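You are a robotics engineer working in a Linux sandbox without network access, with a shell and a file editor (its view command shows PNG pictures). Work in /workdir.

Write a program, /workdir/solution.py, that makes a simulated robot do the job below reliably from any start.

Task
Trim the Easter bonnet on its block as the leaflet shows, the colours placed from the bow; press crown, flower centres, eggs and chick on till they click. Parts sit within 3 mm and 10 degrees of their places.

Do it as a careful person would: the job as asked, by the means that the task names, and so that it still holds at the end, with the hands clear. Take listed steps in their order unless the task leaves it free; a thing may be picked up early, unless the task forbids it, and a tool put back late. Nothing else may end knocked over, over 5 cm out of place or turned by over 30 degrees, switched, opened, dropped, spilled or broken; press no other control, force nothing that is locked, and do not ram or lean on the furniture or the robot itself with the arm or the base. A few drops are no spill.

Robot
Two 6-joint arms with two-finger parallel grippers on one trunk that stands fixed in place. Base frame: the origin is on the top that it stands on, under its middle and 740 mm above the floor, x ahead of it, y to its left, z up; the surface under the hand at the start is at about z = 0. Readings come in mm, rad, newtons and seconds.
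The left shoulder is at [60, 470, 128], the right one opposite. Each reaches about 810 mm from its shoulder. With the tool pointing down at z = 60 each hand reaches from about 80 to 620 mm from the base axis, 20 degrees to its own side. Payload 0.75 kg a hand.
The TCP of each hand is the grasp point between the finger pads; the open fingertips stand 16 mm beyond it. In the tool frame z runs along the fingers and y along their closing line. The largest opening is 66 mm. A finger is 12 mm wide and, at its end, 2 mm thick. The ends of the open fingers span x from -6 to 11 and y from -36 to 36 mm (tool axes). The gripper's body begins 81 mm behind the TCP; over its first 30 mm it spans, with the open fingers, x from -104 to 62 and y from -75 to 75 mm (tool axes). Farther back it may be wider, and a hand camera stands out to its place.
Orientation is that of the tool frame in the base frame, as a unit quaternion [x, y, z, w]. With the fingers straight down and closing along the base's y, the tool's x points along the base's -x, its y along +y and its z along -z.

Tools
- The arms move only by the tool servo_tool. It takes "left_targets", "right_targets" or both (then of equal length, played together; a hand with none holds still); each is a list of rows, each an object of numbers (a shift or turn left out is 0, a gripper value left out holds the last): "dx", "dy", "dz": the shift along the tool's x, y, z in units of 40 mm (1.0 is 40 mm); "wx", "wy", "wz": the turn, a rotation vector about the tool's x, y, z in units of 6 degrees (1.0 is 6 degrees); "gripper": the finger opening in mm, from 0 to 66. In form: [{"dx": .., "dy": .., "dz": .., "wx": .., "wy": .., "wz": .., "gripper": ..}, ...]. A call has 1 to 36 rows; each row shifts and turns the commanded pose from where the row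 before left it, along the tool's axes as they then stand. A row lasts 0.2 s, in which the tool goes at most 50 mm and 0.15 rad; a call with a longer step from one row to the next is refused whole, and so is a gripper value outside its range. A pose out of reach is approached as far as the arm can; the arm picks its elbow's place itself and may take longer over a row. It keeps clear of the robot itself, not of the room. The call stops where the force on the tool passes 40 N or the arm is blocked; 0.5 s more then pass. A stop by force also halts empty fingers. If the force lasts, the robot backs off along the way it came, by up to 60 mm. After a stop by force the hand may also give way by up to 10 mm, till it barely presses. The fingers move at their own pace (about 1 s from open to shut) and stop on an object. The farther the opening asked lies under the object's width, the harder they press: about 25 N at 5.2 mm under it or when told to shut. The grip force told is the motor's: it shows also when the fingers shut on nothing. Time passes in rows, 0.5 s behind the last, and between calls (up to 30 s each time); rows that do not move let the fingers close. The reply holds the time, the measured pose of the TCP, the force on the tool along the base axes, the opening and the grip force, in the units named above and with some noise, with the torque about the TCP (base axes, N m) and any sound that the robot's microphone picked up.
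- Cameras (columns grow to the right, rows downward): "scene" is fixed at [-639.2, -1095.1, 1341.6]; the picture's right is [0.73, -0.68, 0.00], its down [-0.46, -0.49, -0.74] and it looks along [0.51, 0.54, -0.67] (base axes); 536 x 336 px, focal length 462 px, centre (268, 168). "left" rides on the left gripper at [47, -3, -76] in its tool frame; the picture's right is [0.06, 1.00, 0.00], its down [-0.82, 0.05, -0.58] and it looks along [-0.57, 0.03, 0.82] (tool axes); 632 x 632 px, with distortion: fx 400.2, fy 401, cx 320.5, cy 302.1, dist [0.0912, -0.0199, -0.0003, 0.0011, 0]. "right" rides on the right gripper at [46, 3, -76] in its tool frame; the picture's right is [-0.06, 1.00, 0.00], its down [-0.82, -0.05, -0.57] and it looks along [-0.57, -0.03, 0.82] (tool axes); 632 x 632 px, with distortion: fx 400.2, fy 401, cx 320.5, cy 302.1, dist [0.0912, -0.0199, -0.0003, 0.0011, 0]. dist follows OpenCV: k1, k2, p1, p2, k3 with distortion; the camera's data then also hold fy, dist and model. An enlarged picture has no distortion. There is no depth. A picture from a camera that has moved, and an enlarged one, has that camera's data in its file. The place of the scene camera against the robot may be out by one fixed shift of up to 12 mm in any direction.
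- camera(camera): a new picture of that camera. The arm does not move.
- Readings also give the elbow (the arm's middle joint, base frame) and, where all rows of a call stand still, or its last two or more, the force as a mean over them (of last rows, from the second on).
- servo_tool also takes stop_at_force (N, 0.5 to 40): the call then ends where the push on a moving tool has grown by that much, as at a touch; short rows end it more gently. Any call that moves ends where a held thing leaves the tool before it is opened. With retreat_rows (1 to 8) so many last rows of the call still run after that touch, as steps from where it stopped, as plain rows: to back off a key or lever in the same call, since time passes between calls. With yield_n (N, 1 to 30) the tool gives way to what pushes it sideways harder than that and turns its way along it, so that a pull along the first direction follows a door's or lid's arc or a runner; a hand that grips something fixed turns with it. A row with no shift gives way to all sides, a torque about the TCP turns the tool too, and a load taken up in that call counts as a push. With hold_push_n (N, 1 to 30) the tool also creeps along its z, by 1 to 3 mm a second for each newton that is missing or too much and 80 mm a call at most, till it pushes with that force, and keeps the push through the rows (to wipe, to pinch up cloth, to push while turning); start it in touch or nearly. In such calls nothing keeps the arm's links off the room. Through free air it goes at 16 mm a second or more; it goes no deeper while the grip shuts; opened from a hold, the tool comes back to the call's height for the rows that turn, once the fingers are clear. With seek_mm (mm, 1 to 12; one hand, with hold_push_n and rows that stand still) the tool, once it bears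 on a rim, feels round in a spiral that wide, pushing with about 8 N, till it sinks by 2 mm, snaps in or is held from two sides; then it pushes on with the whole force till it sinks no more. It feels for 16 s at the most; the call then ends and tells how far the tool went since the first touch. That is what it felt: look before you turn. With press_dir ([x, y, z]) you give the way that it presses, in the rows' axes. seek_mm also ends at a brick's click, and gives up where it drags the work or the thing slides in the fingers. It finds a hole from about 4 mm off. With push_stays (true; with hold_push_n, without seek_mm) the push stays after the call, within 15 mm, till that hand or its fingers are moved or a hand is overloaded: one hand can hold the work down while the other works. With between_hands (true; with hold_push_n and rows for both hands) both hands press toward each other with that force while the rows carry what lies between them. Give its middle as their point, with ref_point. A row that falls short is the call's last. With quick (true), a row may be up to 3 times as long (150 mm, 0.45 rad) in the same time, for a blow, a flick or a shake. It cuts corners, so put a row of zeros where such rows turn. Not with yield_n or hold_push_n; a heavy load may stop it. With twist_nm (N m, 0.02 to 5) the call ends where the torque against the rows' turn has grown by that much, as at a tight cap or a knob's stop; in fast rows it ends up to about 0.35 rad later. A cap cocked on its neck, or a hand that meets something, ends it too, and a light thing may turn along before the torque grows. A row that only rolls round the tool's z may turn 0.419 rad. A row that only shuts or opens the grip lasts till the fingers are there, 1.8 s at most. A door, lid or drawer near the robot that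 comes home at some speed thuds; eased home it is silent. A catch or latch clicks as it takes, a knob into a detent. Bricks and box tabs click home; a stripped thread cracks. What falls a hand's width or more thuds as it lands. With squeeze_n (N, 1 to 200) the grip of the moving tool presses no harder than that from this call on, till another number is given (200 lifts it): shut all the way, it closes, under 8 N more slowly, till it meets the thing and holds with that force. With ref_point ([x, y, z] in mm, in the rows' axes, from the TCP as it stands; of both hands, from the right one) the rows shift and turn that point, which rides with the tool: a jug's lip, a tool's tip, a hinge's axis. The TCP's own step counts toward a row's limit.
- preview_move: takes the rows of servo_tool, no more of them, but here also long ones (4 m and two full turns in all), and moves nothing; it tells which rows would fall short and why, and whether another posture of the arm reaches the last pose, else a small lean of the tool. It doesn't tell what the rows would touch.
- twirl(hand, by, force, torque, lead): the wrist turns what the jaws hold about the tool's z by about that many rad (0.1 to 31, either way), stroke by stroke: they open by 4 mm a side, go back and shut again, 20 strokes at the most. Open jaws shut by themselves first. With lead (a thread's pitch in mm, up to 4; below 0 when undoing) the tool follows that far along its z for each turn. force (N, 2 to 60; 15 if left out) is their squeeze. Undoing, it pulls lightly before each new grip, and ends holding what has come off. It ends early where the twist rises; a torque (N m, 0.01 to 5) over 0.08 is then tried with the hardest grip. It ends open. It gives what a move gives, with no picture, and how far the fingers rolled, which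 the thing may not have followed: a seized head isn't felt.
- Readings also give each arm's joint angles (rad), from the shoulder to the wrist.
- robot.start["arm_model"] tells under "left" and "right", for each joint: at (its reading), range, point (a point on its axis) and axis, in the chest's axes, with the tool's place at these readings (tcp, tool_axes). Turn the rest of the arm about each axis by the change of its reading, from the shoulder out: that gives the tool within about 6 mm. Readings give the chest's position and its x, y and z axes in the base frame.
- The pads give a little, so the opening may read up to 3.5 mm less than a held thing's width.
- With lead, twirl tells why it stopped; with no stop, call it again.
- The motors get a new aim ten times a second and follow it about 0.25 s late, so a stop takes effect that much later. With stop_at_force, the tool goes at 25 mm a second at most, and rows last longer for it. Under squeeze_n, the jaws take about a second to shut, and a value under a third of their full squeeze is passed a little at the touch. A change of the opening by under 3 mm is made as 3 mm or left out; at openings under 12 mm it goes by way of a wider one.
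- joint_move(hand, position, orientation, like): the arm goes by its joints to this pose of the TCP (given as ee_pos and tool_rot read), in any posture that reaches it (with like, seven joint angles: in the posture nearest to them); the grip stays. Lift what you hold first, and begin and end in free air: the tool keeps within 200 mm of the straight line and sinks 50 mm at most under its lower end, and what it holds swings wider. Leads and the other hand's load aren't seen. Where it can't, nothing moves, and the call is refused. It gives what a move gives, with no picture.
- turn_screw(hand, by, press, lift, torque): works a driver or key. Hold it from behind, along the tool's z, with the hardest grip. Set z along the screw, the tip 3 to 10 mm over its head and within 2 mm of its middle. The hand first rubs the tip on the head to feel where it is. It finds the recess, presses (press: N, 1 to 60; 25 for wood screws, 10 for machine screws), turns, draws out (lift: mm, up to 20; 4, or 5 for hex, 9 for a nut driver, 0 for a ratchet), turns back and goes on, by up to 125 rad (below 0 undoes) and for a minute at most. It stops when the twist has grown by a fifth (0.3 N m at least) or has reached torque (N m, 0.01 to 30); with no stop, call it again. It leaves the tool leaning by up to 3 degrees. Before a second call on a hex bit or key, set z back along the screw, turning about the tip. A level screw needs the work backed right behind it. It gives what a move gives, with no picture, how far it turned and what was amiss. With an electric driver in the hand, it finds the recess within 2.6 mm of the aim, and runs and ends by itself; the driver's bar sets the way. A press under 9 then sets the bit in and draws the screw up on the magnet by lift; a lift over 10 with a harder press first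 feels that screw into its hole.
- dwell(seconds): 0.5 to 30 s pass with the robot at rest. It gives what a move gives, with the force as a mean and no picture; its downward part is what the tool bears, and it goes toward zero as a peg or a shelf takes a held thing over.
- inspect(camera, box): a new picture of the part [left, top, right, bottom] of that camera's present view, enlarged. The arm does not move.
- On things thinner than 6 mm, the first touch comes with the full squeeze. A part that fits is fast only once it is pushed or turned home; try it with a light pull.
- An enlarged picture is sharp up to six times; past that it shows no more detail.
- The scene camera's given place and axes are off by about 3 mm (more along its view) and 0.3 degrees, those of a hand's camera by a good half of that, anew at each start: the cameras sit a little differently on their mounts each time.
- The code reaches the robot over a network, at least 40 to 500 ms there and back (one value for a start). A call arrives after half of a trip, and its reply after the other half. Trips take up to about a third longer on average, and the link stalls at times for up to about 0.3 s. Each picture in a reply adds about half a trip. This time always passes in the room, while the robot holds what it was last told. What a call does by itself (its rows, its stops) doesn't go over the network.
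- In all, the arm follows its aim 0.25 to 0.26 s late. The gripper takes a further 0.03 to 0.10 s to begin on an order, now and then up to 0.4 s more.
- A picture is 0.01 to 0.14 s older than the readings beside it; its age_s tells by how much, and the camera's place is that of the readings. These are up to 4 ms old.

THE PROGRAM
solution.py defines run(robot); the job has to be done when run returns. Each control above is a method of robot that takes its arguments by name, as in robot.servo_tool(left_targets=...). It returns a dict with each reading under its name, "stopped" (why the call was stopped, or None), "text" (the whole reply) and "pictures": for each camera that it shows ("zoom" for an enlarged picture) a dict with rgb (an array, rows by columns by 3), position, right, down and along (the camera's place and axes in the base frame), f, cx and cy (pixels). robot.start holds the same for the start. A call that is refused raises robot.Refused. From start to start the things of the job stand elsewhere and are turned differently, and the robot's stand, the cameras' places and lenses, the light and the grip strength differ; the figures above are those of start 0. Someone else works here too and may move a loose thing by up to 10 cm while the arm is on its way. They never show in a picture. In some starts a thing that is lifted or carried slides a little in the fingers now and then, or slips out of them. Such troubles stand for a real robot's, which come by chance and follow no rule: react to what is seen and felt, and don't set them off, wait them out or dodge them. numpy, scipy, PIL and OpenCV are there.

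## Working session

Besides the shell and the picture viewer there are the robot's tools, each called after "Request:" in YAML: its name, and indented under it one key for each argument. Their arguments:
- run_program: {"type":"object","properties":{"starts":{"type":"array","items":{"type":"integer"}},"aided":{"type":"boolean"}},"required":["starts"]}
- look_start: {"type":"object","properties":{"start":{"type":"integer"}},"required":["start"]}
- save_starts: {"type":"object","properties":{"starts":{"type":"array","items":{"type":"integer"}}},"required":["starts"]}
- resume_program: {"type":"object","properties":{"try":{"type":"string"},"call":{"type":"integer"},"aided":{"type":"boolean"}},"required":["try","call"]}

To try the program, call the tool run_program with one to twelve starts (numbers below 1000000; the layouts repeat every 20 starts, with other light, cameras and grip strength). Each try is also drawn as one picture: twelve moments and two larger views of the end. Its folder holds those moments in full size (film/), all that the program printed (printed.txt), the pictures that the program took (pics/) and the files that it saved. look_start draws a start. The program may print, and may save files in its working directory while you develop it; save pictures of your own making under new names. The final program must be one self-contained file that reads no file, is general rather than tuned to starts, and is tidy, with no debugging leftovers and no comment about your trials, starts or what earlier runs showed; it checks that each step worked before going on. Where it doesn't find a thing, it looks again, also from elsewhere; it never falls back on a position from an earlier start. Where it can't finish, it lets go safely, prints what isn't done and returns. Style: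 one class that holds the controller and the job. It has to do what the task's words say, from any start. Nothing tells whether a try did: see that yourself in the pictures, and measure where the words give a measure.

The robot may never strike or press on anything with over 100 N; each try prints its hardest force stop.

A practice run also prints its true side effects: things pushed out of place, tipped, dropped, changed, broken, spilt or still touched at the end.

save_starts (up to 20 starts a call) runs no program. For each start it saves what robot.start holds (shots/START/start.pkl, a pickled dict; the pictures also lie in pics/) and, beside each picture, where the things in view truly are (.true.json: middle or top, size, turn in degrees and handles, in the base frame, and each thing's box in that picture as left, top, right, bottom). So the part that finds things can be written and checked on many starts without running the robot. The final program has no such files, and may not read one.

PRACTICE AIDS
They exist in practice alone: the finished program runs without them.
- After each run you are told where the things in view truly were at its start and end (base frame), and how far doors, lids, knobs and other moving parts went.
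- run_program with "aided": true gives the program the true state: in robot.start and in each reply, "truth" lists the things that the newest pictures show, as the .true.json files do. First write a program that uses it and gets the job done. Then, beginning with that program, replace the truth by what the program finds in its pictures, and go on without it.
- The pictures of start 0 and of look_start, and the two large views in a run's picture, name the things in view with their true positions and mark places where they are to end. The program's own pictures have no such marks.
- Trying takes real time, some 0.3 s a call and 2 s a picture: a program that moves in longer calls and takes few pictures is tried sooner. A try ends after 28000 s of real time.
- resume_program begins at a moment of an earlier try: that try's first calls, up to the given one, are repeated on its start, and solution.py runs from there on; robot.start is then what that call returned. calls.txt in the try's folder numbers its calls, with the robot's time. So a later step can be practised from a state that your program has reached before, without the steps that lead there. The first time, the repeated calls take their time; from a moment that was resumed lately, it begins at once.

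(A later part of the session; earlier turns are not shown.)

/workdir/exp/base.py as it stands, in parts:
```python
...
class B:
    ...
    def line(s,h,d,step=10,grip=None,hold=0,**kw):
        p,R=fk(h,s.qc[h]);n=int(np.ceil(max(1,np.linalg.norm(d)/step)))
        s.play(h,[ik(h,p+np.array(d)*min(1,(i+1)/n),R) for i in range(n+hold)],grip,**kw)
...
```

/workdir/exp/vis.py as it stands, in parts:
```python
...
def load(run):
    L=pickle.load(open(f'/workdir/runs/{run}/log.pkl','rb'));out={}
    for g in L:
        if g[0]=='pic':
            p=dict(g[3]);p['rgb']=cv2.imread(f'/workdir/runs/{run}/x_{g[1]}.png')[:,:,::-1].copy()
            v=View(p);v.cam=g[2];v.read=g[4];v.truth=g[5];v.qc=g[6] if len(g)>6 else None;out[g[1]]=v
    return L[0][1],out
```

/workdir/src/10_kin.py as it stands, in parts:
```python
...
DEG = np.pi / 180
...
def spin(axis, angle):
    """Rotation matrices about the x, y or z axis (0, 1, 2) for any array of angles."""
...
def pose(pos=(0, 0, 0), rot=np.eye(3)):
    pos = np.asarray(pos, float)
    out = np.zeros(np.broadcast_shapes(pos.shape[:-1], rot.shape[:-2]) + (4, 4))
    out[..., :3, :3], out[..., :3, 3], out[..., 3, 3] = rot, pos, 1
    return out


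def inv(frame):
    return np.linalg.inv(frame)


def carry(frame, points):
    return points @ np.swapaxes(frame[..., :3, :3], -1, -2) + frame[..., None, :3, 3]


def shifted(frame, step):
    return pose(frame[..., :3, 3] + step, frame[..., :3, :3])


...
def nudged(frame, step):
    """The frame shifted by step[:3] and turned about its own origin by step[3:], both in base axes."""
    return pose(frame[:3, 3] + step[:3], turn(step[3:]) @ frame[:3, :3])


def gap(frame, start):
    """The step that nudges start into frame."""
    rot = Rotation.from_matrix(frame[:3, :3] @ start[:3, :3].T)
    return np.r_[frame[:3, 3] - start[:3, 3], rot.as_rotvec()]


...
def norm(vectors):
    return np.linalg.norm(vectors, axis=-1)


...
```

View /workdir/tmp/m.png

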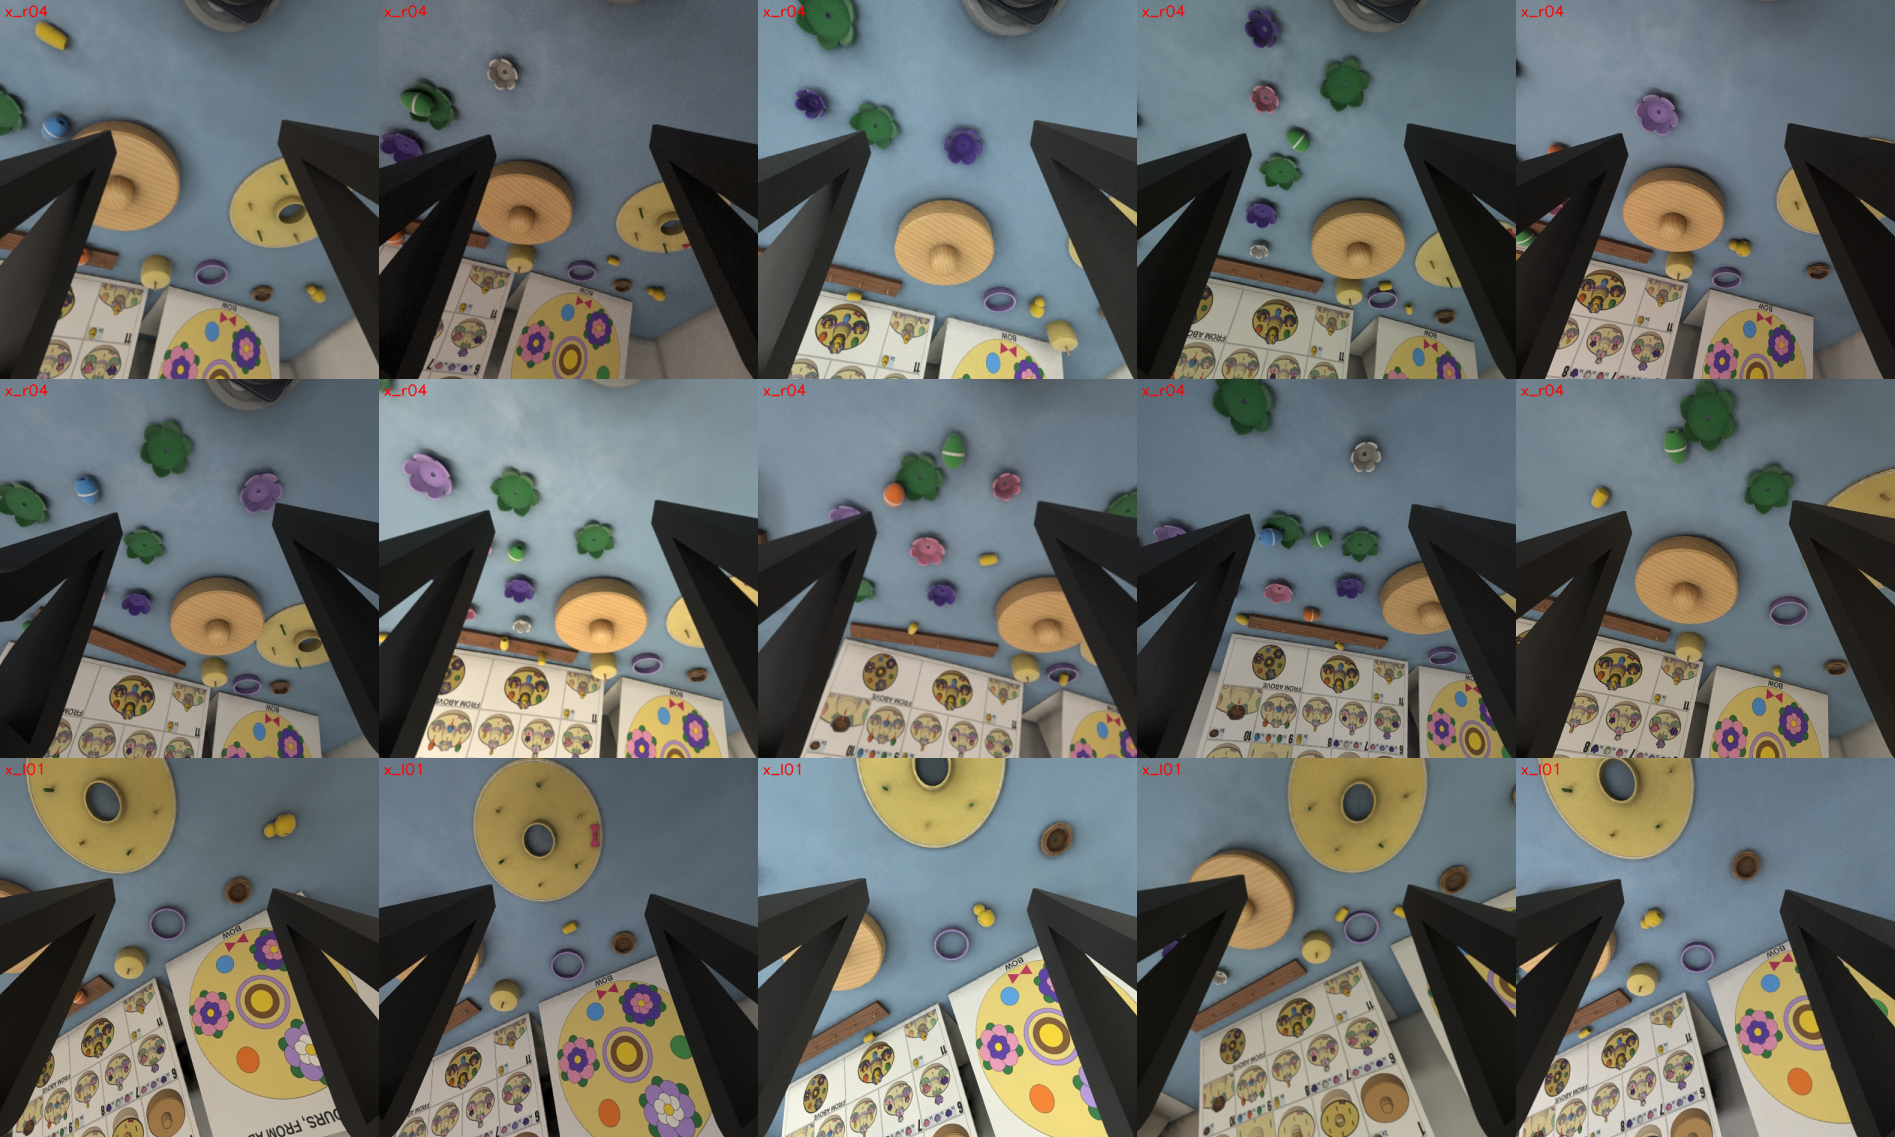

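```bash
cd /workdir; cat > tmp/col.py <<'E'
import pickle,numpy as np,cv2,collections
np.set_printoptions(precision=2,suppress=True,linewidth=200)
N=450;H=np.zeros((N,N));C3=np.zeros((N,N,3));H2=np.zeros((N,N));C2=np.zeros((N,N,3))
for s in range(10):
  for h in 'lr':
    ims=[cv2.GaussianBlur(cv2.imread(f'runs/010_start{s}/x_{h}{k:02d}.png')[:,:,::-1].astype(np.float32),(0,0),1.) for k in range(12)]
    Cs=[];ms=[]
    for im in ims:
        F=np.log(im+8);C=np.dstack([F[...,0]-F[...,1],F[...,2]-F[...,1],F.mean(2)]);Cs.append(C)
        top=C[:200].reshape(-1,3);top=top[top[:,2]>np.log(50)];d=top[:,1]-top[:,0];ms.append(np.median(top[abs(d-np.percentile(d,80))<.08],0))
    m=np.median(ms,0);print(s,h,m,np.std(ms,0),'finger',np.percentile(np.array([c[290:330,40:90].mean((0,1))-m for c in Cs]),[0,100],0).ravel())
    for k,(im,C) in enumerate(zip(ims,Cs)):
        if h=='r' and k in(0,1,2,7,8,9,10) or h=='l' and k in(7,10):continue
        g=np.abs(cv2.Laplacian(C[...,0]+C[...,1]*.7,-1,ksize=5))<.25;g[200:]=0
        c=(C-m)[g];i=np.clip((N*.3-c[:,1]*170).astype(int),0,N-1);j=np.clip((N*.35+c[:,0]*220).astype(int),0,N-1)
        np.add.at(H,(i,j),1);np.add.at(C3,(i,j),im[g])
        i=np.clip((N*.3-c[:,2]*170).astype(int),0,N-1);j=np.clip((N*.3+(c[:,0]-c[:,1])*130).astype(int),0,N-1)
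        np.add.at(H2,(i,j),1);np.add.at(C2,(i,j),im[g])
out=[]
for H_,C_ in((H,C3),(H2,C2)):
    a=np.clip(np.log1p(H_)/4,0,1)[...,None];o=cv2.resize((C_/np.maximum(H_,1)[...,None]*a+255*(1-a))[:,:,::-1].astype(np.uint8),None,fx=2,fy=2);out.append(o)
for t in np.arange(-2,2.1,.2):
    y=int(2*(N*.3-t*170))
    for o,x in((out[0],int(2*(N*.35+t*220))),(out[1],int(2*(N*.3+t*130)))):
        cv2.line(o,(x,0),(x,900),(200,200,200),1);cv2.line(o,(0,y),(900,y),(200,200,200),1);cv2.putText(o,f'{t:.1f}',(x,12),0,.4,(0,0,0));cv2.putText(o,f'{t:.1f}',(0,y),0,.4,(0,0,0))
cv2.imwrite('tmp/m.png',np.hstack(out))
E
python tmp/col.py
```

```text
0 l [-0.12  0.06  4.73] [0.01 0.01 0.09] finger [ 0.15 -0.22 -1.21  0.23 -0.11 -0.94]
0 r [-0.14  0.09  4.86] [0.   0.   0.06] finger [ 0.17 -0.19 -1.39  0.21 -0.12 -1.13]
1 l [-0.12  0.1   4.84] [0.   0.01 0.09] finger [ 0.13 -0.19 -1.43  0.21 -0.09 -1.14]
1 r [-0.09  0.08  4.8 ] [0.   0.   0.06] finger [ 0.12 -0.16 -1.67  0.18 -0.09 -1.22]
2 l [-0.18  0.09  4.98] [0.   0.01 0.08] finger [ 0.13 -0.18 -1.17  0.2  -0.11 -0.99]
2 r [-0.17  0.09  5.01] [0.   0.   0.04] finger [ 0.15 -0.17 -1.24  0.18 -0.11 -0.94]
3 l [-0.15  0.06  4.77] [0.   0.01 0.07] finger [ 0.12 -0.29 -1.41  0.22 -0.05 -1.08]
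3 r [-0.17  0.06  4.88] [0.   0.   0.05] finger [ 0.13 -0.17 -1.7   0.18 -0.1  -1.21]
4 l [-0.15  0.11  4.86] [0.   0.01 0.08] finger [ 0.14 -0.2  -1.29  0.21 -0.11 -1.1 ]
4 r [-0.1   0.09  4.88] [0.   0.   0.05] finger [ 0.14 -0.15 -1.62  0.18 -0.1  -1.1 ]
5 l [-0.14  0.06  4.78] [0.   0.   0.07] finger [ 0.1  -0.24 -1.26  0.22 -0.07 -1.04]
5 r [-0.12  0.08  4.88] [0.01 0.   0.03] finger [ 0.09 -0.13 -1.54  0.15 -0.06 -1.16]
6 l [-0.12  0.04  4.77] [0.   0.   0.07] finger [ 0.11 -0.23 -1.39  0.21 -0.08 -1.06]
6 r [-0.11  0.04  5.08] [0.01 0.   0.04] finger [ 0.07 -0.14 -1.76  0.16 -0.04 -1.21]
7 l [-0.16  0.11  4.78] [0.   0.   0.06] finger [ 0.14 -0.18 -1.32  0.19 -0.09 -1.06]
7 r [-0.12  0.08  4.92] [0.   0.   0.07] finger [ 0.14 -0.15 -1.34  0.2  -0.08 -1.07]
8 l [-0.14  0.12  4.66] [0.   0.   0.07] finger [ 0.13 -0.17 -1.26  0.18 -0.09 -0.97]
8 r [-0.15  0.1   4.79] [0.01 0.   0.07] finger [ 0.14 -0.15 -1.41  0.18 -0.07 -1.09]
9 l [-0.1   0.04  4.77] [0.   0.01 0.06] finger [ 0.15 -0.22 -1.23  0.21 -0.12 -1.08]
9 r [-0.12  0.07  4.83] [0.   0.   0.06] finger [ 0.16 -0.2  -1.43  0.21 -0.13 -1.21]
```

View /workdir/tmp/m.png

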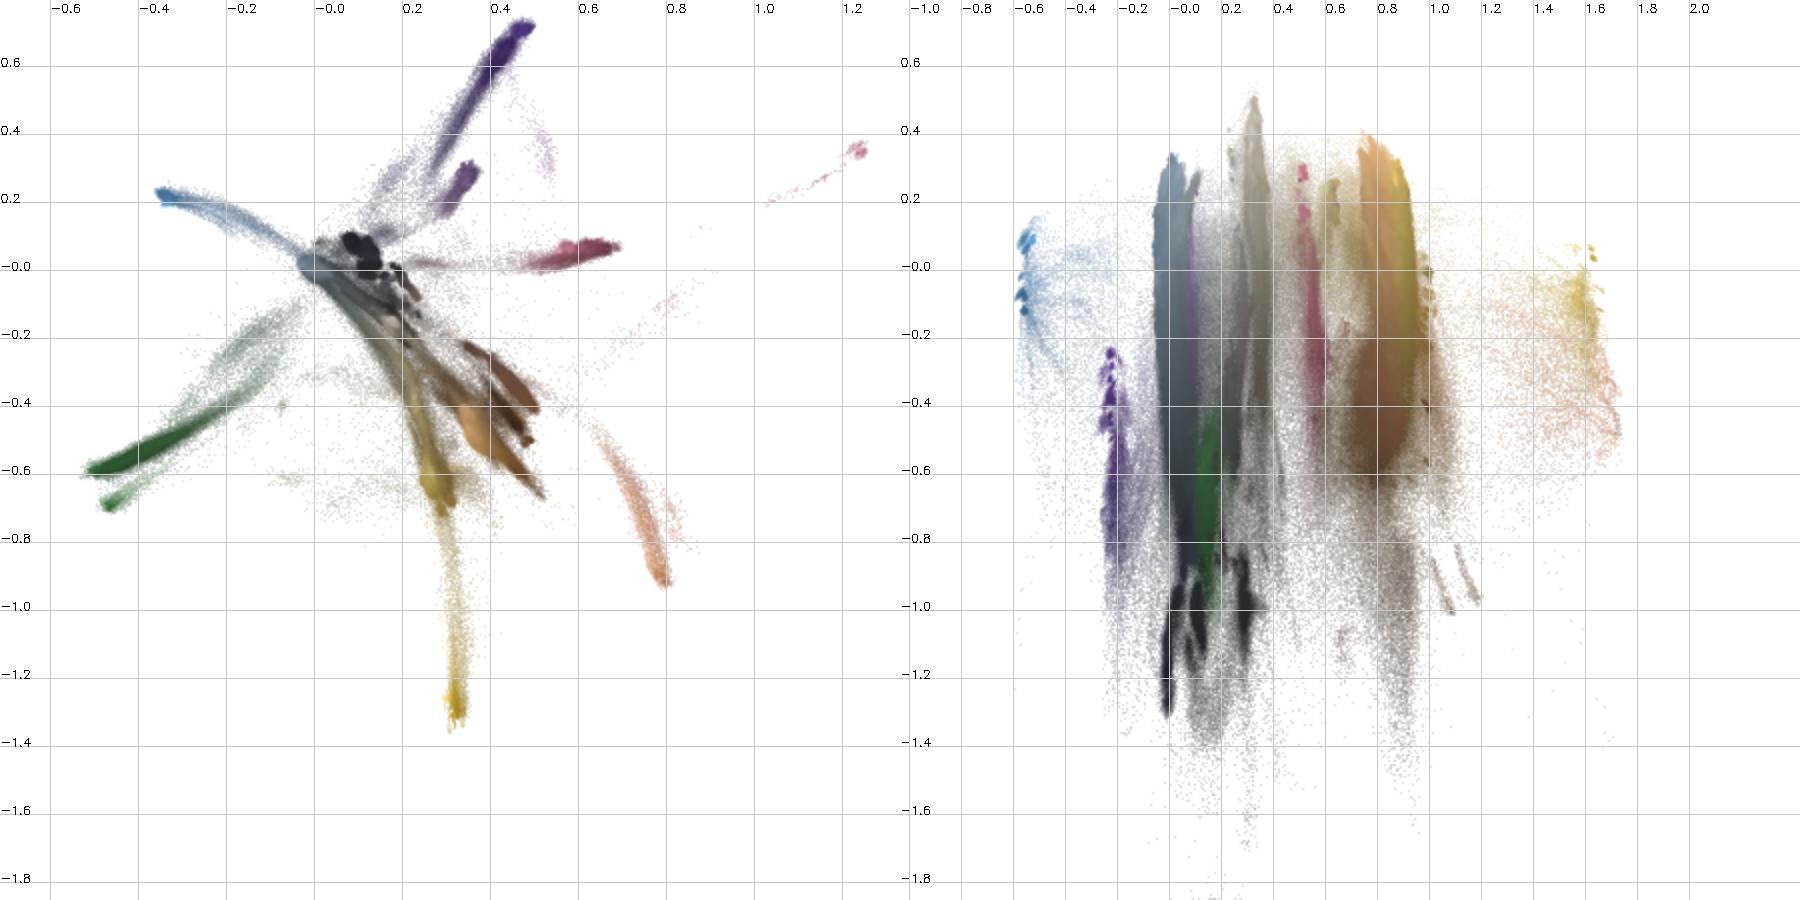

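```bash
cd /workdir; cat > src/20_shapes.py <<'E'
# ---------------------------------------------------------------- shapes of the parts
# Each part's frame has its origin in the middle of its underside and z along its bore.


def circle(radius, z, count=48, at=(0, 0)):
    angle = np.arange(count) * 2 * np.pi / count
    return np.c_[at[0] + radius * np.cos(angle), at[1] + radius * np.sin(angle), np.full(count, float(z))]


def lathe(profile, count=36, at=(0, 0)):
    return np.vstack([circle(radius, z, count, at) for radius, z in profile])


def ball(centre, radii):
    return lathe([(np.sin(a), np.cos(a)) for a in np.linspace(0.1, np.pi - 0.1, 12)], 24) * radii + centre


def crease(radius, z, facing=(0, 1)):
    """A circular edge, seen from the side that its face (outward, upward) is turned to."""
    return circle(radius, z), circle(*facing)


def shape(solids, creases, radius, height, period=0., marks=()):
    """Convex solids by colour (None is the part's own), sharp circles, and the turn that leaves the part alike."""
    return SimpleNamespace(solids=solids, creases=creases, radius=radius, height=height, period=period, marks=marks)


def cup(foot, floor, hole, root, slope, length, sheet, curl, widths, radius, height):
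    """A disc with six petals; the first one points along x."""
    along, inward = np.array([np.cos(slope), 0, np.sin(slope)]), np.array([-np.sin(slope), 0, np.cos(slope)])
    stations = [0.1, 0.3, 0.45, 0.6, 0.72, 0.82, 0.9, 0.96, 1.]
    petal = np.array([[root, side * width, 0] + along * station * length + inward * (layer + curl * (side * width) ** 2)
                      for station, width in zip(stations, widths) for side in (-1, 0, 1) for layer in (0, sheet)])
    solids = [petal @ spin(2, k * np.pi / 3).T for k in range(6)] + [lathe([(foot, 0), (foot, floor)])]
    return shape({None: solids}, [crease(hole, floor)], radius, height, np.pi / 3)


def tube(outer, inner, height):
    stave = np.array([[r * np.cos(a), r * np.sin(a), z] for r in (outer, inner) for a in (-0.11, 0, 0.11)
                      for z in (0, height)])
    staves = [stave @ spin(2, k * np.pi / 15).T for k in range(30)]
    return shape({None: staves}, [crease(inner, height), crease(outer, height)], outer, height)


def pin(angle, foot, top, radius, orbit):
    at = (orbit * np.cos(angle), orbit * np.sin(angle))
    return lathe([(radius, foot), (radius, top - 2.2), (0.9, top)], 12, at)


GEO = dict(
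    leaf=dict(foot=19.5, floor=2.5, hole=2.4, root=18.5, slope=0.75, length=16., sheet=2., curl=0.012,
              widths=[9., 10., 10., 8.7, 7., 5.2, 3.2, 1.5, 0.2], radius=30., height=12.),
    large=dict(foot=13.5, floor=2.5, hole=2.4, root=13., slope=0.92, length=20.5, sheet=2., curl=0.015,
               widths=[6.5, 8.3, 9.2, 9.5, 9., 7.8, 6., 3.8, 0.8], radius=25.5, height=17.),
    small=dict(foot=8.5, floor=2.5, hole=2.4, root=8.3, slope=1.1, length=18., sheet=1.8, curl=0.02,
               widths=[4.2, 5.2, 5.8, 6., 5.7, 5., 3.9, 2.5, 0.6], radius=16.5, height=17.),
    egg=dict(r=[6.5, 9.8, 11.8, 12.4, 12., 10.5, 8.3, 5.7, 2.2], top=33., s0=14.3, s1=16.5, sr=12.5),
    centre=dict(r=[5.8, 7.3, 8., 8., 7.6, 6.3], top=26.),
    chick=dict(r=[7., 11., 13., 13., 11., 7.], head=[3., 0, 31.5], hr=8.7, wing=[0., 12., 16.], wr=[6.5, 2.2, 4.5]),
    crown=dict(r0=27.5, r1=27.5, z1=28., r2=25., top=36., pin=52., pr=1.95),
    band=dict(outer=31., inner=28., height=13.),
    nest=dict(r=[19., 22., 21.8, 20.], z=[0., 4., 9., 13.], inner=16.5, floor=2.5, hole=2.4),
    block=dict(top=38., post=20., chamfer=1.),
    brim=dict(sheet=2., orbit=66., stem=25., peg=18., pr=1.95, inner=21., outer=23.5, collar=17.4, bow=[85., 6., 13., 5.]),
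)


def build_shapes(geo):
    out = {k: cup(**geo[k]) for k in ("leaf", "large", "small")}
    g = geo["egg"]
    out["egg"] = shape({None: [lathe(zip(g["r"], np.array([0, .1, .24, .4, .55, .7, .83, .93, 1.]) * g["top"]))]},
                       [crease(g["sr"], g["s0"], (1, 0)), crease(g["sr"], g["s1"], (1, 0)), crease(g["r"][0], 0, (0, -1))], 12.4, 33.,
                       marks=[("white", crease(g["sr"], (g["s0"] + g["s1"]) / 2, (1, 0)))])
    g = geo["centre"]
    out["centre"] = shape({None: [lathe(zip(g["r"], np.array([0, .15, .38, .62, .85, 1.]) * g["top"]))]},
                          [crease(g["r"][-1], g["top"]), crease(g["r"][0], 0, (0, -1))], 8., 26.)
    g = geo["chick"]
    out["chick"] = shape({None: [lathe(zip(g["r"], [0, 3.5, 9, 15, 21, 26])), ball(g["head"], g["hr"]),
                                 ball(g["wing"], g["wr"]), ball(np.multiply(g["wing"], [1, -1, 1]), g["wr"])]},
                         [crease(g["r"][0], 0, (0, -1))], 13.5, 40., 2 * np.pi)
    g = geo["crown"]
    out["crown"] = shape({None: [lathe([(g["r0"], 0), (g["r1"], g["z1"]), (g["r2"], g["top"])], 60)],
                          "wood": [pin(0, g["top"] + 2, g["pin"], g["pr"], 0)]}, [crease(g["r2"], g["top"])], 27.5, 52.)
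    out["band"] = tube(**geo["band"])
    g = geo["nest"]
    out["nest"] = shape({None: [lathe(zip(g["r"], g["z"]))]}, [crease(g["hole"], g["floor"]), crease(g["inner"], g["z"][-1])], 22.5, 13.)
    g = geo["block"]
    out["block"] = shape({None: [lathe([(78, 0), (78, g["top"] - g["chamfer"]), (78 - g["chamfer"], g["top"])], 120), lathe([(g["post"], 40), (g["post"], 55), (10, 67)])]},
                         [crease(78 - g["chamfer"] / 2, g["top"] - g["chamfer"] / 2)], 78., 67.)
    g = geo["brim"]
    bx, bw, bl, bh = g["bow"]
    out["brim"] = shape({None: [lathe([(95, 0), (95, g["sheet"])], 150)],
                         "green": [pin((80 + 120 * k) * DEG, 6, g["stem"], g["pr"], g["orbit"]) for k in range(3)],
                         "wood": [pin((20 + 120 * k) * DEG, 6, g["peg"], g["pr"], g["orbit"]) for k in range(3)],
                         "red": [np.array([[bx + i * w, s * y, z] for i in (-1, 1) for w, y in ((bw, bl), (bw / 3, 0)) for z in (2, bh)]) for s in (-1, 1)]},
                        [crease(g["inner"], g["collar"]), crease(g["outer"], g["collar"])], 95., 26., 2 * np.pi)
    return out


SHAPES = build_shapes(GEO)

E
cat > src/30_vision.py <<'E'
# ---------------------------------------------------------------- pictures

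TABLE_RGB = np.array([106., 122., 133.])
# Stretches of log(red / green) and log(blue / green), counted from the table's, that each colour covers.
HUES = {"table": (-0.03, 0.02, 0.03, -0.03), "white": (0.14, -0.12, 0.2, -0.2), "blue": (-0.2, 0.15, -0.36, 0.23),
        "purple": (0.28, 0.36, 0.48, 0.72), "lilac": (0.25, 0.1, 0.36, 0.29), "pink": (0.42, 0., 0.68, 0.07),
        "red": (0.95, 0.15, 1.25, 0.35), "orange": (0.66, -0.58, 0.8, -0.92), "brown": (0.37, -0.24, 0.5, -0.42),
        "wood": (0.36, -0.42, 0.5, -0.62), "straw": (0.23, -0.43, 0.29, -0.7), "gold": (0.3, -0.92, 0.32, -1.3),
        "green": (-0.1, -0.34, -0.5, -0.59), "lime": (-0.28, -0.56, -0.47, -0.7)}
LABEL = {name: k for k, name in enumerate([*HUES, "dark"])}
AKIN = {"green": ["lime"], "lime": ["green"], "wood": ["brown"], "brown": ["wood"]}


def hue_table():
    grid = np.stack(np.meshgrid(*[np.arange(-160, 160) / 100] * 2, indexing="ij"), -1)
    away = []
    for ends in HUES.values():
        start, span = np.array(ends[:2]), np.subtract(ends[2:], ends[:2])
        away.append(norm(grid - start - np.clip((grid - start) @ span / (span @ span), 0, 1)[..., None] * span))
    return np.argmin(away, 0).astype(np.uint8)


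HUE_TABLE = hue_table()


def table_colour(pictures):
    """The table's colour in one camera's pictures: the most common bluish tint between the picture's top and the fingers."""
    pixels = np.vstack([cv2.blur(p["rgb"], (5, 5))[:200:4, ::4].reshape(-1, 3) for p in pictures]).astype(float)
    pixels = pixels[pixels.mean(1) > 0.6 * np.median(pixels.mean(1))]
    blue = np.log((pixels[:, 2] + 8) / (pixels[:, 0] + 8))
    return np.median(pixels[np.abs(blue - np.percentile(blue, 80)) < 0.08], 0)


def given_frame(picture):
    left, _, right = np.linalg.svd(np.array([picture["right"], picture["down"], picture["along"]], float).T)
    return pose(picture["position"], left @ right)


def make_view(picture, table):
    rgb = cv2.GaussianBlur(picture["rgb"].astype(np.float32), (0, 0), 0.7) * np.float32(TABLE_RGB / table)
    log = np.log(cv2.GaussianBlur(rgb, (0, 0), 0.7) + 8) - np.float32(np.log(TABLE_RGB + 8))
    red, blue = log[..., 0] - log[..., 1], log[..., 2] - log[..., 1]
    label = HUE_TABLE[np.clip(red * 100 + 160.5, 0, 319).astype(int), np.clip(blue * 100 + 160.5, 0, 319).astype(int)]
    label[(label <= LABEL["white"]) & (log.mean(2) < -0.8)] = LABEL["dark"]
    return SimpleNamespace(rgb=rgb, label=label, frame=given_frame(picture), size=np.array(label.shape[::-1]),
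                           focal=np.array([picture["f"], picture.get("fy", picture["f"])]),
                           centre=np.array([picture["cx"], picture["cy"]]) - 0.5,
                           dist=np.array(picture.get("dist", np.zeros(5)), float))


def project(view, points):
    local = (points - view.frame[:3, 3]) @ view.frame[:3, :3]
    x, y = np.moveaxis(local[..., :2] / np.maximum(local[..., 2:], 1.), -1, 0)
    k1, k2, p1, p2 = view.dist[:4]
    r2 = np.minimum(x * x + y * y, 2.)
    gain = 1 + k1 * r2 + k2 * r2 * r2
    return np.stack([x * gain + 2 * p1 * x * y + p2 * (r2 + 2 * x * x),
                     y * gain + 2 * p2 * x * y + p1 * (r2 + 2 * y * y)], -1) * view.focal + view.centre


def at_height(view, pixel, z):
    """Where the ray through a pixel meets the level z; None if it doesn't."""
    matrix = np.array([[view.focal[0], 0, view.centre[0]], [0, view.focal[1], view.centre[1]], [0, 0, 1]])
    ray = view.frame[:3, :3] @ np.r_[cv2.undistortPoints(np.array([[pixel]], float), matrix, view.dist)[0, 0], 1]
    return view.frame[:3, 3] + ray * (z - view.frame[2, 3]) / ray[2] if ray[2] < -0.2 * norm(ray) else None


def labels_at(view, pixels):
    """Colour labels at the pixels; what lies off the picture counts as dark, like the fingers."""
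    index = np.rint(pixels).astype(int)
    inside = ((index >= 0) & (index < view.size)).all(-1)
    index = np.where(inside[..., None], index, 0)
    return np.where(inside, view.label[index[..., 1], index[..., 0]], LABEL["dark"])


def is_colour(labels, colour):
    return np.isin(labels, [LABEL[name] for name in [colour, *AKIN.get(colour, [])]])


def outline(view, solids, frame):
    """Points of the part, with their picture normals, along the outline that convex solids have together."""
    points, normals, pixels, polygons = [], [], [], []
    for solid in solids:
        flat = project(view, carry(frame, solid))
        hull = cv2.convexHull(flat.astype(np.float32), returnPoints=False)[:, 0]
        after = np.roll(hull, -1)
        side = flat[after] - flat[hull]
        length = norm(side) + 1e-9
        ends = np.r_[0, np.cumsum(length)]
        count = int(np.clip(ends[-1] / 3, 8, 240))
        walked = (np.arange(count) + 0.5) * ends[-1] / count
        k = np.searchsorted(ends, walked) - 1
        share = ((walked - ends[k]) / length[k])[:, None]
        points.append(solid[hull[k]] * (1 - share) + solid[after[k]] * share)
        pixels.append(flat[hull[k]] + side[k] * share)
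        normals.append(side[k, ::-1] * [1, -1] / length[k, None])
        polygons.append(np.rint(np.clip(flat[hull], -4000, 4000) * 16).astype(np.int32))
    points, normals, pixels = np.vstack(points), np.vstack(normals), np.vstack(pixels)
    covered = np.zeros(view.label.shape, np.uint8)
    for polygon in polygons:
        cv2.fillConvexPoly(covered, polygon, 1, shift=4)
    beyond = np.clip(np.rint(pixels + 2 * normals), 0, view.size - 1).astype(int)
    free = covered[beyond[:, 1], beyond[:, 0]] == 0
    return points[free], normals[free]


def facing(view, ring, frame):
    points, faces = ring
    sight = carry(inv(frame), view.frame[None, :3, 3]) - points
    return np.sum(sight * faces, 1) > 0.3 * norm(sight)


def find_edges(view, points, normals, reach, colour):
    """Look along each normal for an edge: one that leaves the colour, or without a colour the sharpest.

    Returns the pixels found, where one was found, and where the picture was clear enough to tell."""
    start = project(view, points)
    step = max(0.5, reach / 12)
    offsets = np.arange(-np.ceil(reach / step) - 6, np.ceil(reach / step) + 7) * step
    line = start[:, None] + normals[:, None] * offsets[:, None]
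    profile = cv2.remap(view.rgb, *np.moveaxis(np.float32(line), -1, 0), cv2.INTER_LINEAR, borderMode=cv2.BORDER_REPLICATE)
    slope = norm(profile[:, 2:] - profile[:, :-2]) / (2 * step)
    before, peak, after = slope[:, 4:-6], slope[:, 5:-5], slope[:, 6:-4]
    score = np.minimum(peak, 12 + peak / 4) * ((peak >= before) & (peak > after) & (peak > 2.5))
    score = score / (1 + (offsets[6:-6] / reach) ** 2)
    labels = labels_at(view, line)
    dark = labels == LABEL["dark"]
    hidden = dark[:, 11:-1] & dark[:, 12:] | dark[:, :-12] & dark[:, 1:-11]
    if colour:
        own = is_colour(labels, colour).astype(float)
        inner = (own[:, :-12] + own[:, 2:-10] + own[:, 4:-8]) / 3
        outer = (own[:, 8:-4] + own[:, 10:-2] + own[:, 12:]) / 3
        score = score * np.minimum(1, 1.5 * inner) * (1 - 0.85 * outer)
    rows, best = np.arange(len(start)), score.argmax(1)
    before, peak, after = before[rows, best], peak[rows, best], after[rows, best]
    offset = offsets[6:-6][best] + step * np.clip((before - after) / np.minimum(2 * (before - 2 * peak + after), -1e-6), -1, 1)
    found = (score[rows, best] > 0.6) & ~hidden[rows, best]
    return start + normals * offset[:, None], found, found | ~hidden[:, hidden.shape[1] // 2]


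def match_edges(view, form, colour, frame, reach):
    """Rows of [point of the part, picture normal, pixel found, is of the outline], and the outline's clear length."""
    rows, clear = [np.zeros((0, 8))], 0
    for tint, solids in form.solids.items():
        points, normals = outline(view, solids, frame)
        if len(points) and (tint is None or reach <= 8):
            pixels, found, seen = find_edges(view, carry(frame, points), normals, reach, tint or colour)
            rows.append(np.c_[points, normals, pixels, np.full(len(points), tint is None)][found])
            clear += seen.sum() * (tint is None)
    scale = view.focal[0] / norm(frame[:3, 3] - view.frame[:3, 3])
    for ring in form.creases if reach <= 4 else ():
        flat = project(view, carry(frame, ring[0]))
        along = np.roll(flat, -1, 0) - np.roll(flat, 1, 0)
        keep = facing(view, ring, frame)
        keep &= np.arange(len(keep)) % max(1, int(5 / np.mean(norm(along)) + 0.5)) == 0
        if keep.any() and scale > 1.5:
            normals = along[keep, ::-1] * [1, -1] / (norm(along[keep])[:, None] + 1e-9)
            pixels, found, _ = find_edges(view, carry(frame, ring[0][keep]), normals, min(reach, 0.8 * scale), None)
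            rows.append(np.c_[ring[0][keep], normals, pixels, np.zeros(keep.sum())][found])
    return np.vstack(rows), clear


def misfit(view, rows, frame):
    """How far the matched edges lie off the part's, and how that changes with a nudge of the part."""
    points = carry(frame, rows[:, :3])
    across = np.sum(project(view, points + np.vstack([np.zeros(3), np.eye(3) / 100])[:, None]) * rows[:, 3:5], -1)
    pull = (across[1:] - across[0]).T * 100
    return np.sum(rows[:, 5:7] * rows[:, 3:5], 1) - across[0], np.c_[pull, np.cross(points - frame[:3, 3], pull)]


def fit(views, form, colour, frame, slack, reaches=(8, 4, 2.5, 2)):
    """Lay the part's edges on those of the pictures, letting its pose give by about slack (three shifts, three turns).

    Returns its pose, the information on that, the share of the clear outline that fits, and how many points do."""
    prior, firmness = frame, np.diag(1 / np.square(slack))
    for reach in reaches:
        matches = [match_edges(view, form, colour, frame, reach) for view in views]
        for width in (reach / 2, reach / 4, reach / 5):
            information, pull, good = np.zeros((6, 6)), firmness @ gap(prior, frame), 0
            for view, (rows, _) in zip(views, matches):
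                error, slope = misfit(view, rows, frame)
                weight = min(1, 50 / (len(rows) + 1)) / (width ** 2 + error ** 2) * width ** 2 / (width ** 2 + error ** 2)
                information += slope.T @ (slope * weight[:, None])
                pull += slope.T @ (error * weight)
                good += np.sum((np.abs(error) < 1.) * rows[:, 7])
            frame = nudged(frame, np.linalg.solve(information + firmness, pull))
    return SimpleNamespace(frame=frame, information=information, points=good,
                           share=good / (sum(clear for _, clear in matches) + 3))


def search(view, form, colour, stances, around):
    """Slide the part's silhouette over the picture, by up to around mm from each of these poses (all at one spot).

    Returns (agreement from -1 to 1, pose) for each of them, the best first."""
    middle = carry(stances[0], np.array([[0, 0, form.height / 2]]))[0]
    sight = middle - view.frame[:3, 3]
    grain = max(form.radius, form.height / 2) / 20
    axes = np.linalg.qr(np.c_[sight, view.frame[:3, :2]])[0]
    axes = (axes * np.sign(axes[:, 0] @ sight))[:, [1, 2, 0]]
    half, margin = 30, int(around / grain) + 1
    lens = SimpleNamespace(frame=pose(view.frame[:3, 3], axes), focal=norm(sight) / grain, centre=half, dist=np.zeros(5))
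    steps = np.arange(-half - margin, half + margin + 1) * grain
    labels = labels_at(view, project(view, middle + steps[:, None] * axes[:, 0] + steps[:, None, None] * axes[:, 1]))
    clear = np.float32(labels != LABEL["dark"])
    own = np.float32(is_colour(labels, colour))
    exact = np.float32(labels == LABEL[colour])
    results = []
    for stance in stances:
        body = np.zeros((2 * half + 1,) * 2, np.uint8)
        for solid in form.solids[None]:
            hull = cv2.convexHull(np.float32(project(lens, carry(stance, solid))))
            cv2.fillConvexPoly(body, np.int32(hull * 16), 1, shift=4)
        body = cv2.erode(body, np.ones((2, 2)), anchor=(0, 0)) & cv2.erode(body, np.ones((2, 2)), anchor=(1, 1))
        rim = np.float32(cv2.dilate(body, np.ones((7, 7))) - body)
        body = np.float32(body)
        overlap = lambda image, mask: cv2.matchTemplate(image, mask / mask.sum(), cv2.TM_CCORR)
        score = overlap(own * 0.8 + exact * 0.2 + (1 - clear) * 0.55, body) - 0.5 * overlap(own + (1 - clear) * 0.3, rim)
        for tint, ring in form.marks:
            mark = np.zeros_like(body)
            dots = np.rint(project(lens, carry(stance, ring[0][facing(view, ring, stance)]))).astype(int)
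            mark[dots[:, 1], dots[:, 0]] = 1
            if len(dots):
                score += 0.3 * overlap(clear - own, mark)
        row, column = np.unravel_index(score.argmax(), score.shape)
        ray = sight + ((column - margin) * axes[:, 0] + (row - margin) * axes[:, 1]) * grain
        results.append((float(score.max()), shifted(stance, ray * sight[2] / ray[2] - sight)))
    return sorted(results, key=lambda result: -result[0])


E
cat > dev.py <<'E'
import pickle,glob,sys,time
for _f in sorted(glob.glob('/workdir/src/[1-4]*.py')): exec(compile(open(_f).read(),_f,'exec'))
np.set_printoptions(precision=2,suppress=True,linewidth=200)
SG={'left':np.array([-1,1,1,-1,1,-1.]),'right':np.ones(6)}
def loadrun(run):
    L=pickle.load(open(f'/workdir/runs/{run}/log.pkl','rb'));P={}
    for g in L:
        if g[0]=='pic':
            p=dict(g[3]);p['rgb']=cv2.imread(f'/workdir/runs/{run}/x_{g[1]}.png')[:,:,::-1].copy();p['cam']=g[2];p['read']=g[4];p['truth']=g[5];P[g[1]]=p
    return L[0][1],P
def draw(view,fits,scale=1,box=None):
    im=cv2.resize(np.clip(view.rgb[:,:,::-1],0,255).astype(np.uint8),None,fx=scale,fy=scale,interpolation=cv2.INTER_CUBIC)
    for form,frame,*txt in fits:
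        P=[outline(view,s,frame)[0] for s in form.solids.values()]+[r[0][facing(view,r,frame)] for r in form.creases]
        for u in project(view,carry(frame,np.vstack(P))): cv2.circle(im,tuple(int(v) for v in np.clip((u+.5)*scale,-999,9999)),0 if scale<2 else 1,(0,0,255),-1)
        if txt: cv2.putText(im,txt[0],tuple(int(v) for v in np.clip(project(view,frame[:3,3])*scale+8,-999,9999)),0,.4,(255,255,255))
    return im
PAL=np.array([(110,140,160),(240,240,240),(0,90,255),(90,0,160),(200,150,255),(255,120,170),(255,0,0),(255,128,0),(110,50,20),(200,150,90),(230,230,130),(255,210,0),(0,110,30),(90,255,60),(0,0,0)],np.uint8)[:,::-1]
def sheet(ims,cols,name='/workdir/tmp/m.png'):
    H=max(i.shape[0] for i in ims);W=max(i.shape[1] for i in ims);M=np.zeros((-(-len(ims)//cols)*H,cols*W,3),np.uint8)
    for k,i in enumerate(ims): M[k//cols*H:k//cols*H+i.shape[0],k%cols*W:k%cols*W+i.shape[1]]=i
    cv2.imwrite(name,M)
E
cat > tmp/t1.py <<'E'
exec(open('/workdir/dev.py').read())
ims=[]
for s,n in((1,'r04'),(6,'r04'),(8,'r04'),(2,'l01'),(0,'r03'),(7,'l00')):
    st,P=loadrun(f'010_start{s}');tc=table_colour([p for p in P.values() if p['cam']==P[n]['cam']]);t=time.time();v=make_view(P[n],tc);print(tc,time.time()-t)
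    ims.append(PAL[v.label])
sheet(ims,3)
E
python tmp/t1.py
```

```text
[101. 111. 121.] 0.03390312194824219
[139. 157. 164.] 0.035172462463378906
[ 97. 115. 127.] 0.030863285064697266
[117. 142. 157.] 0.02997136116027832
[107. 125. 137.] 0.03279757499694824
[ 96. 114. 129.] 0.035431861877441406
```

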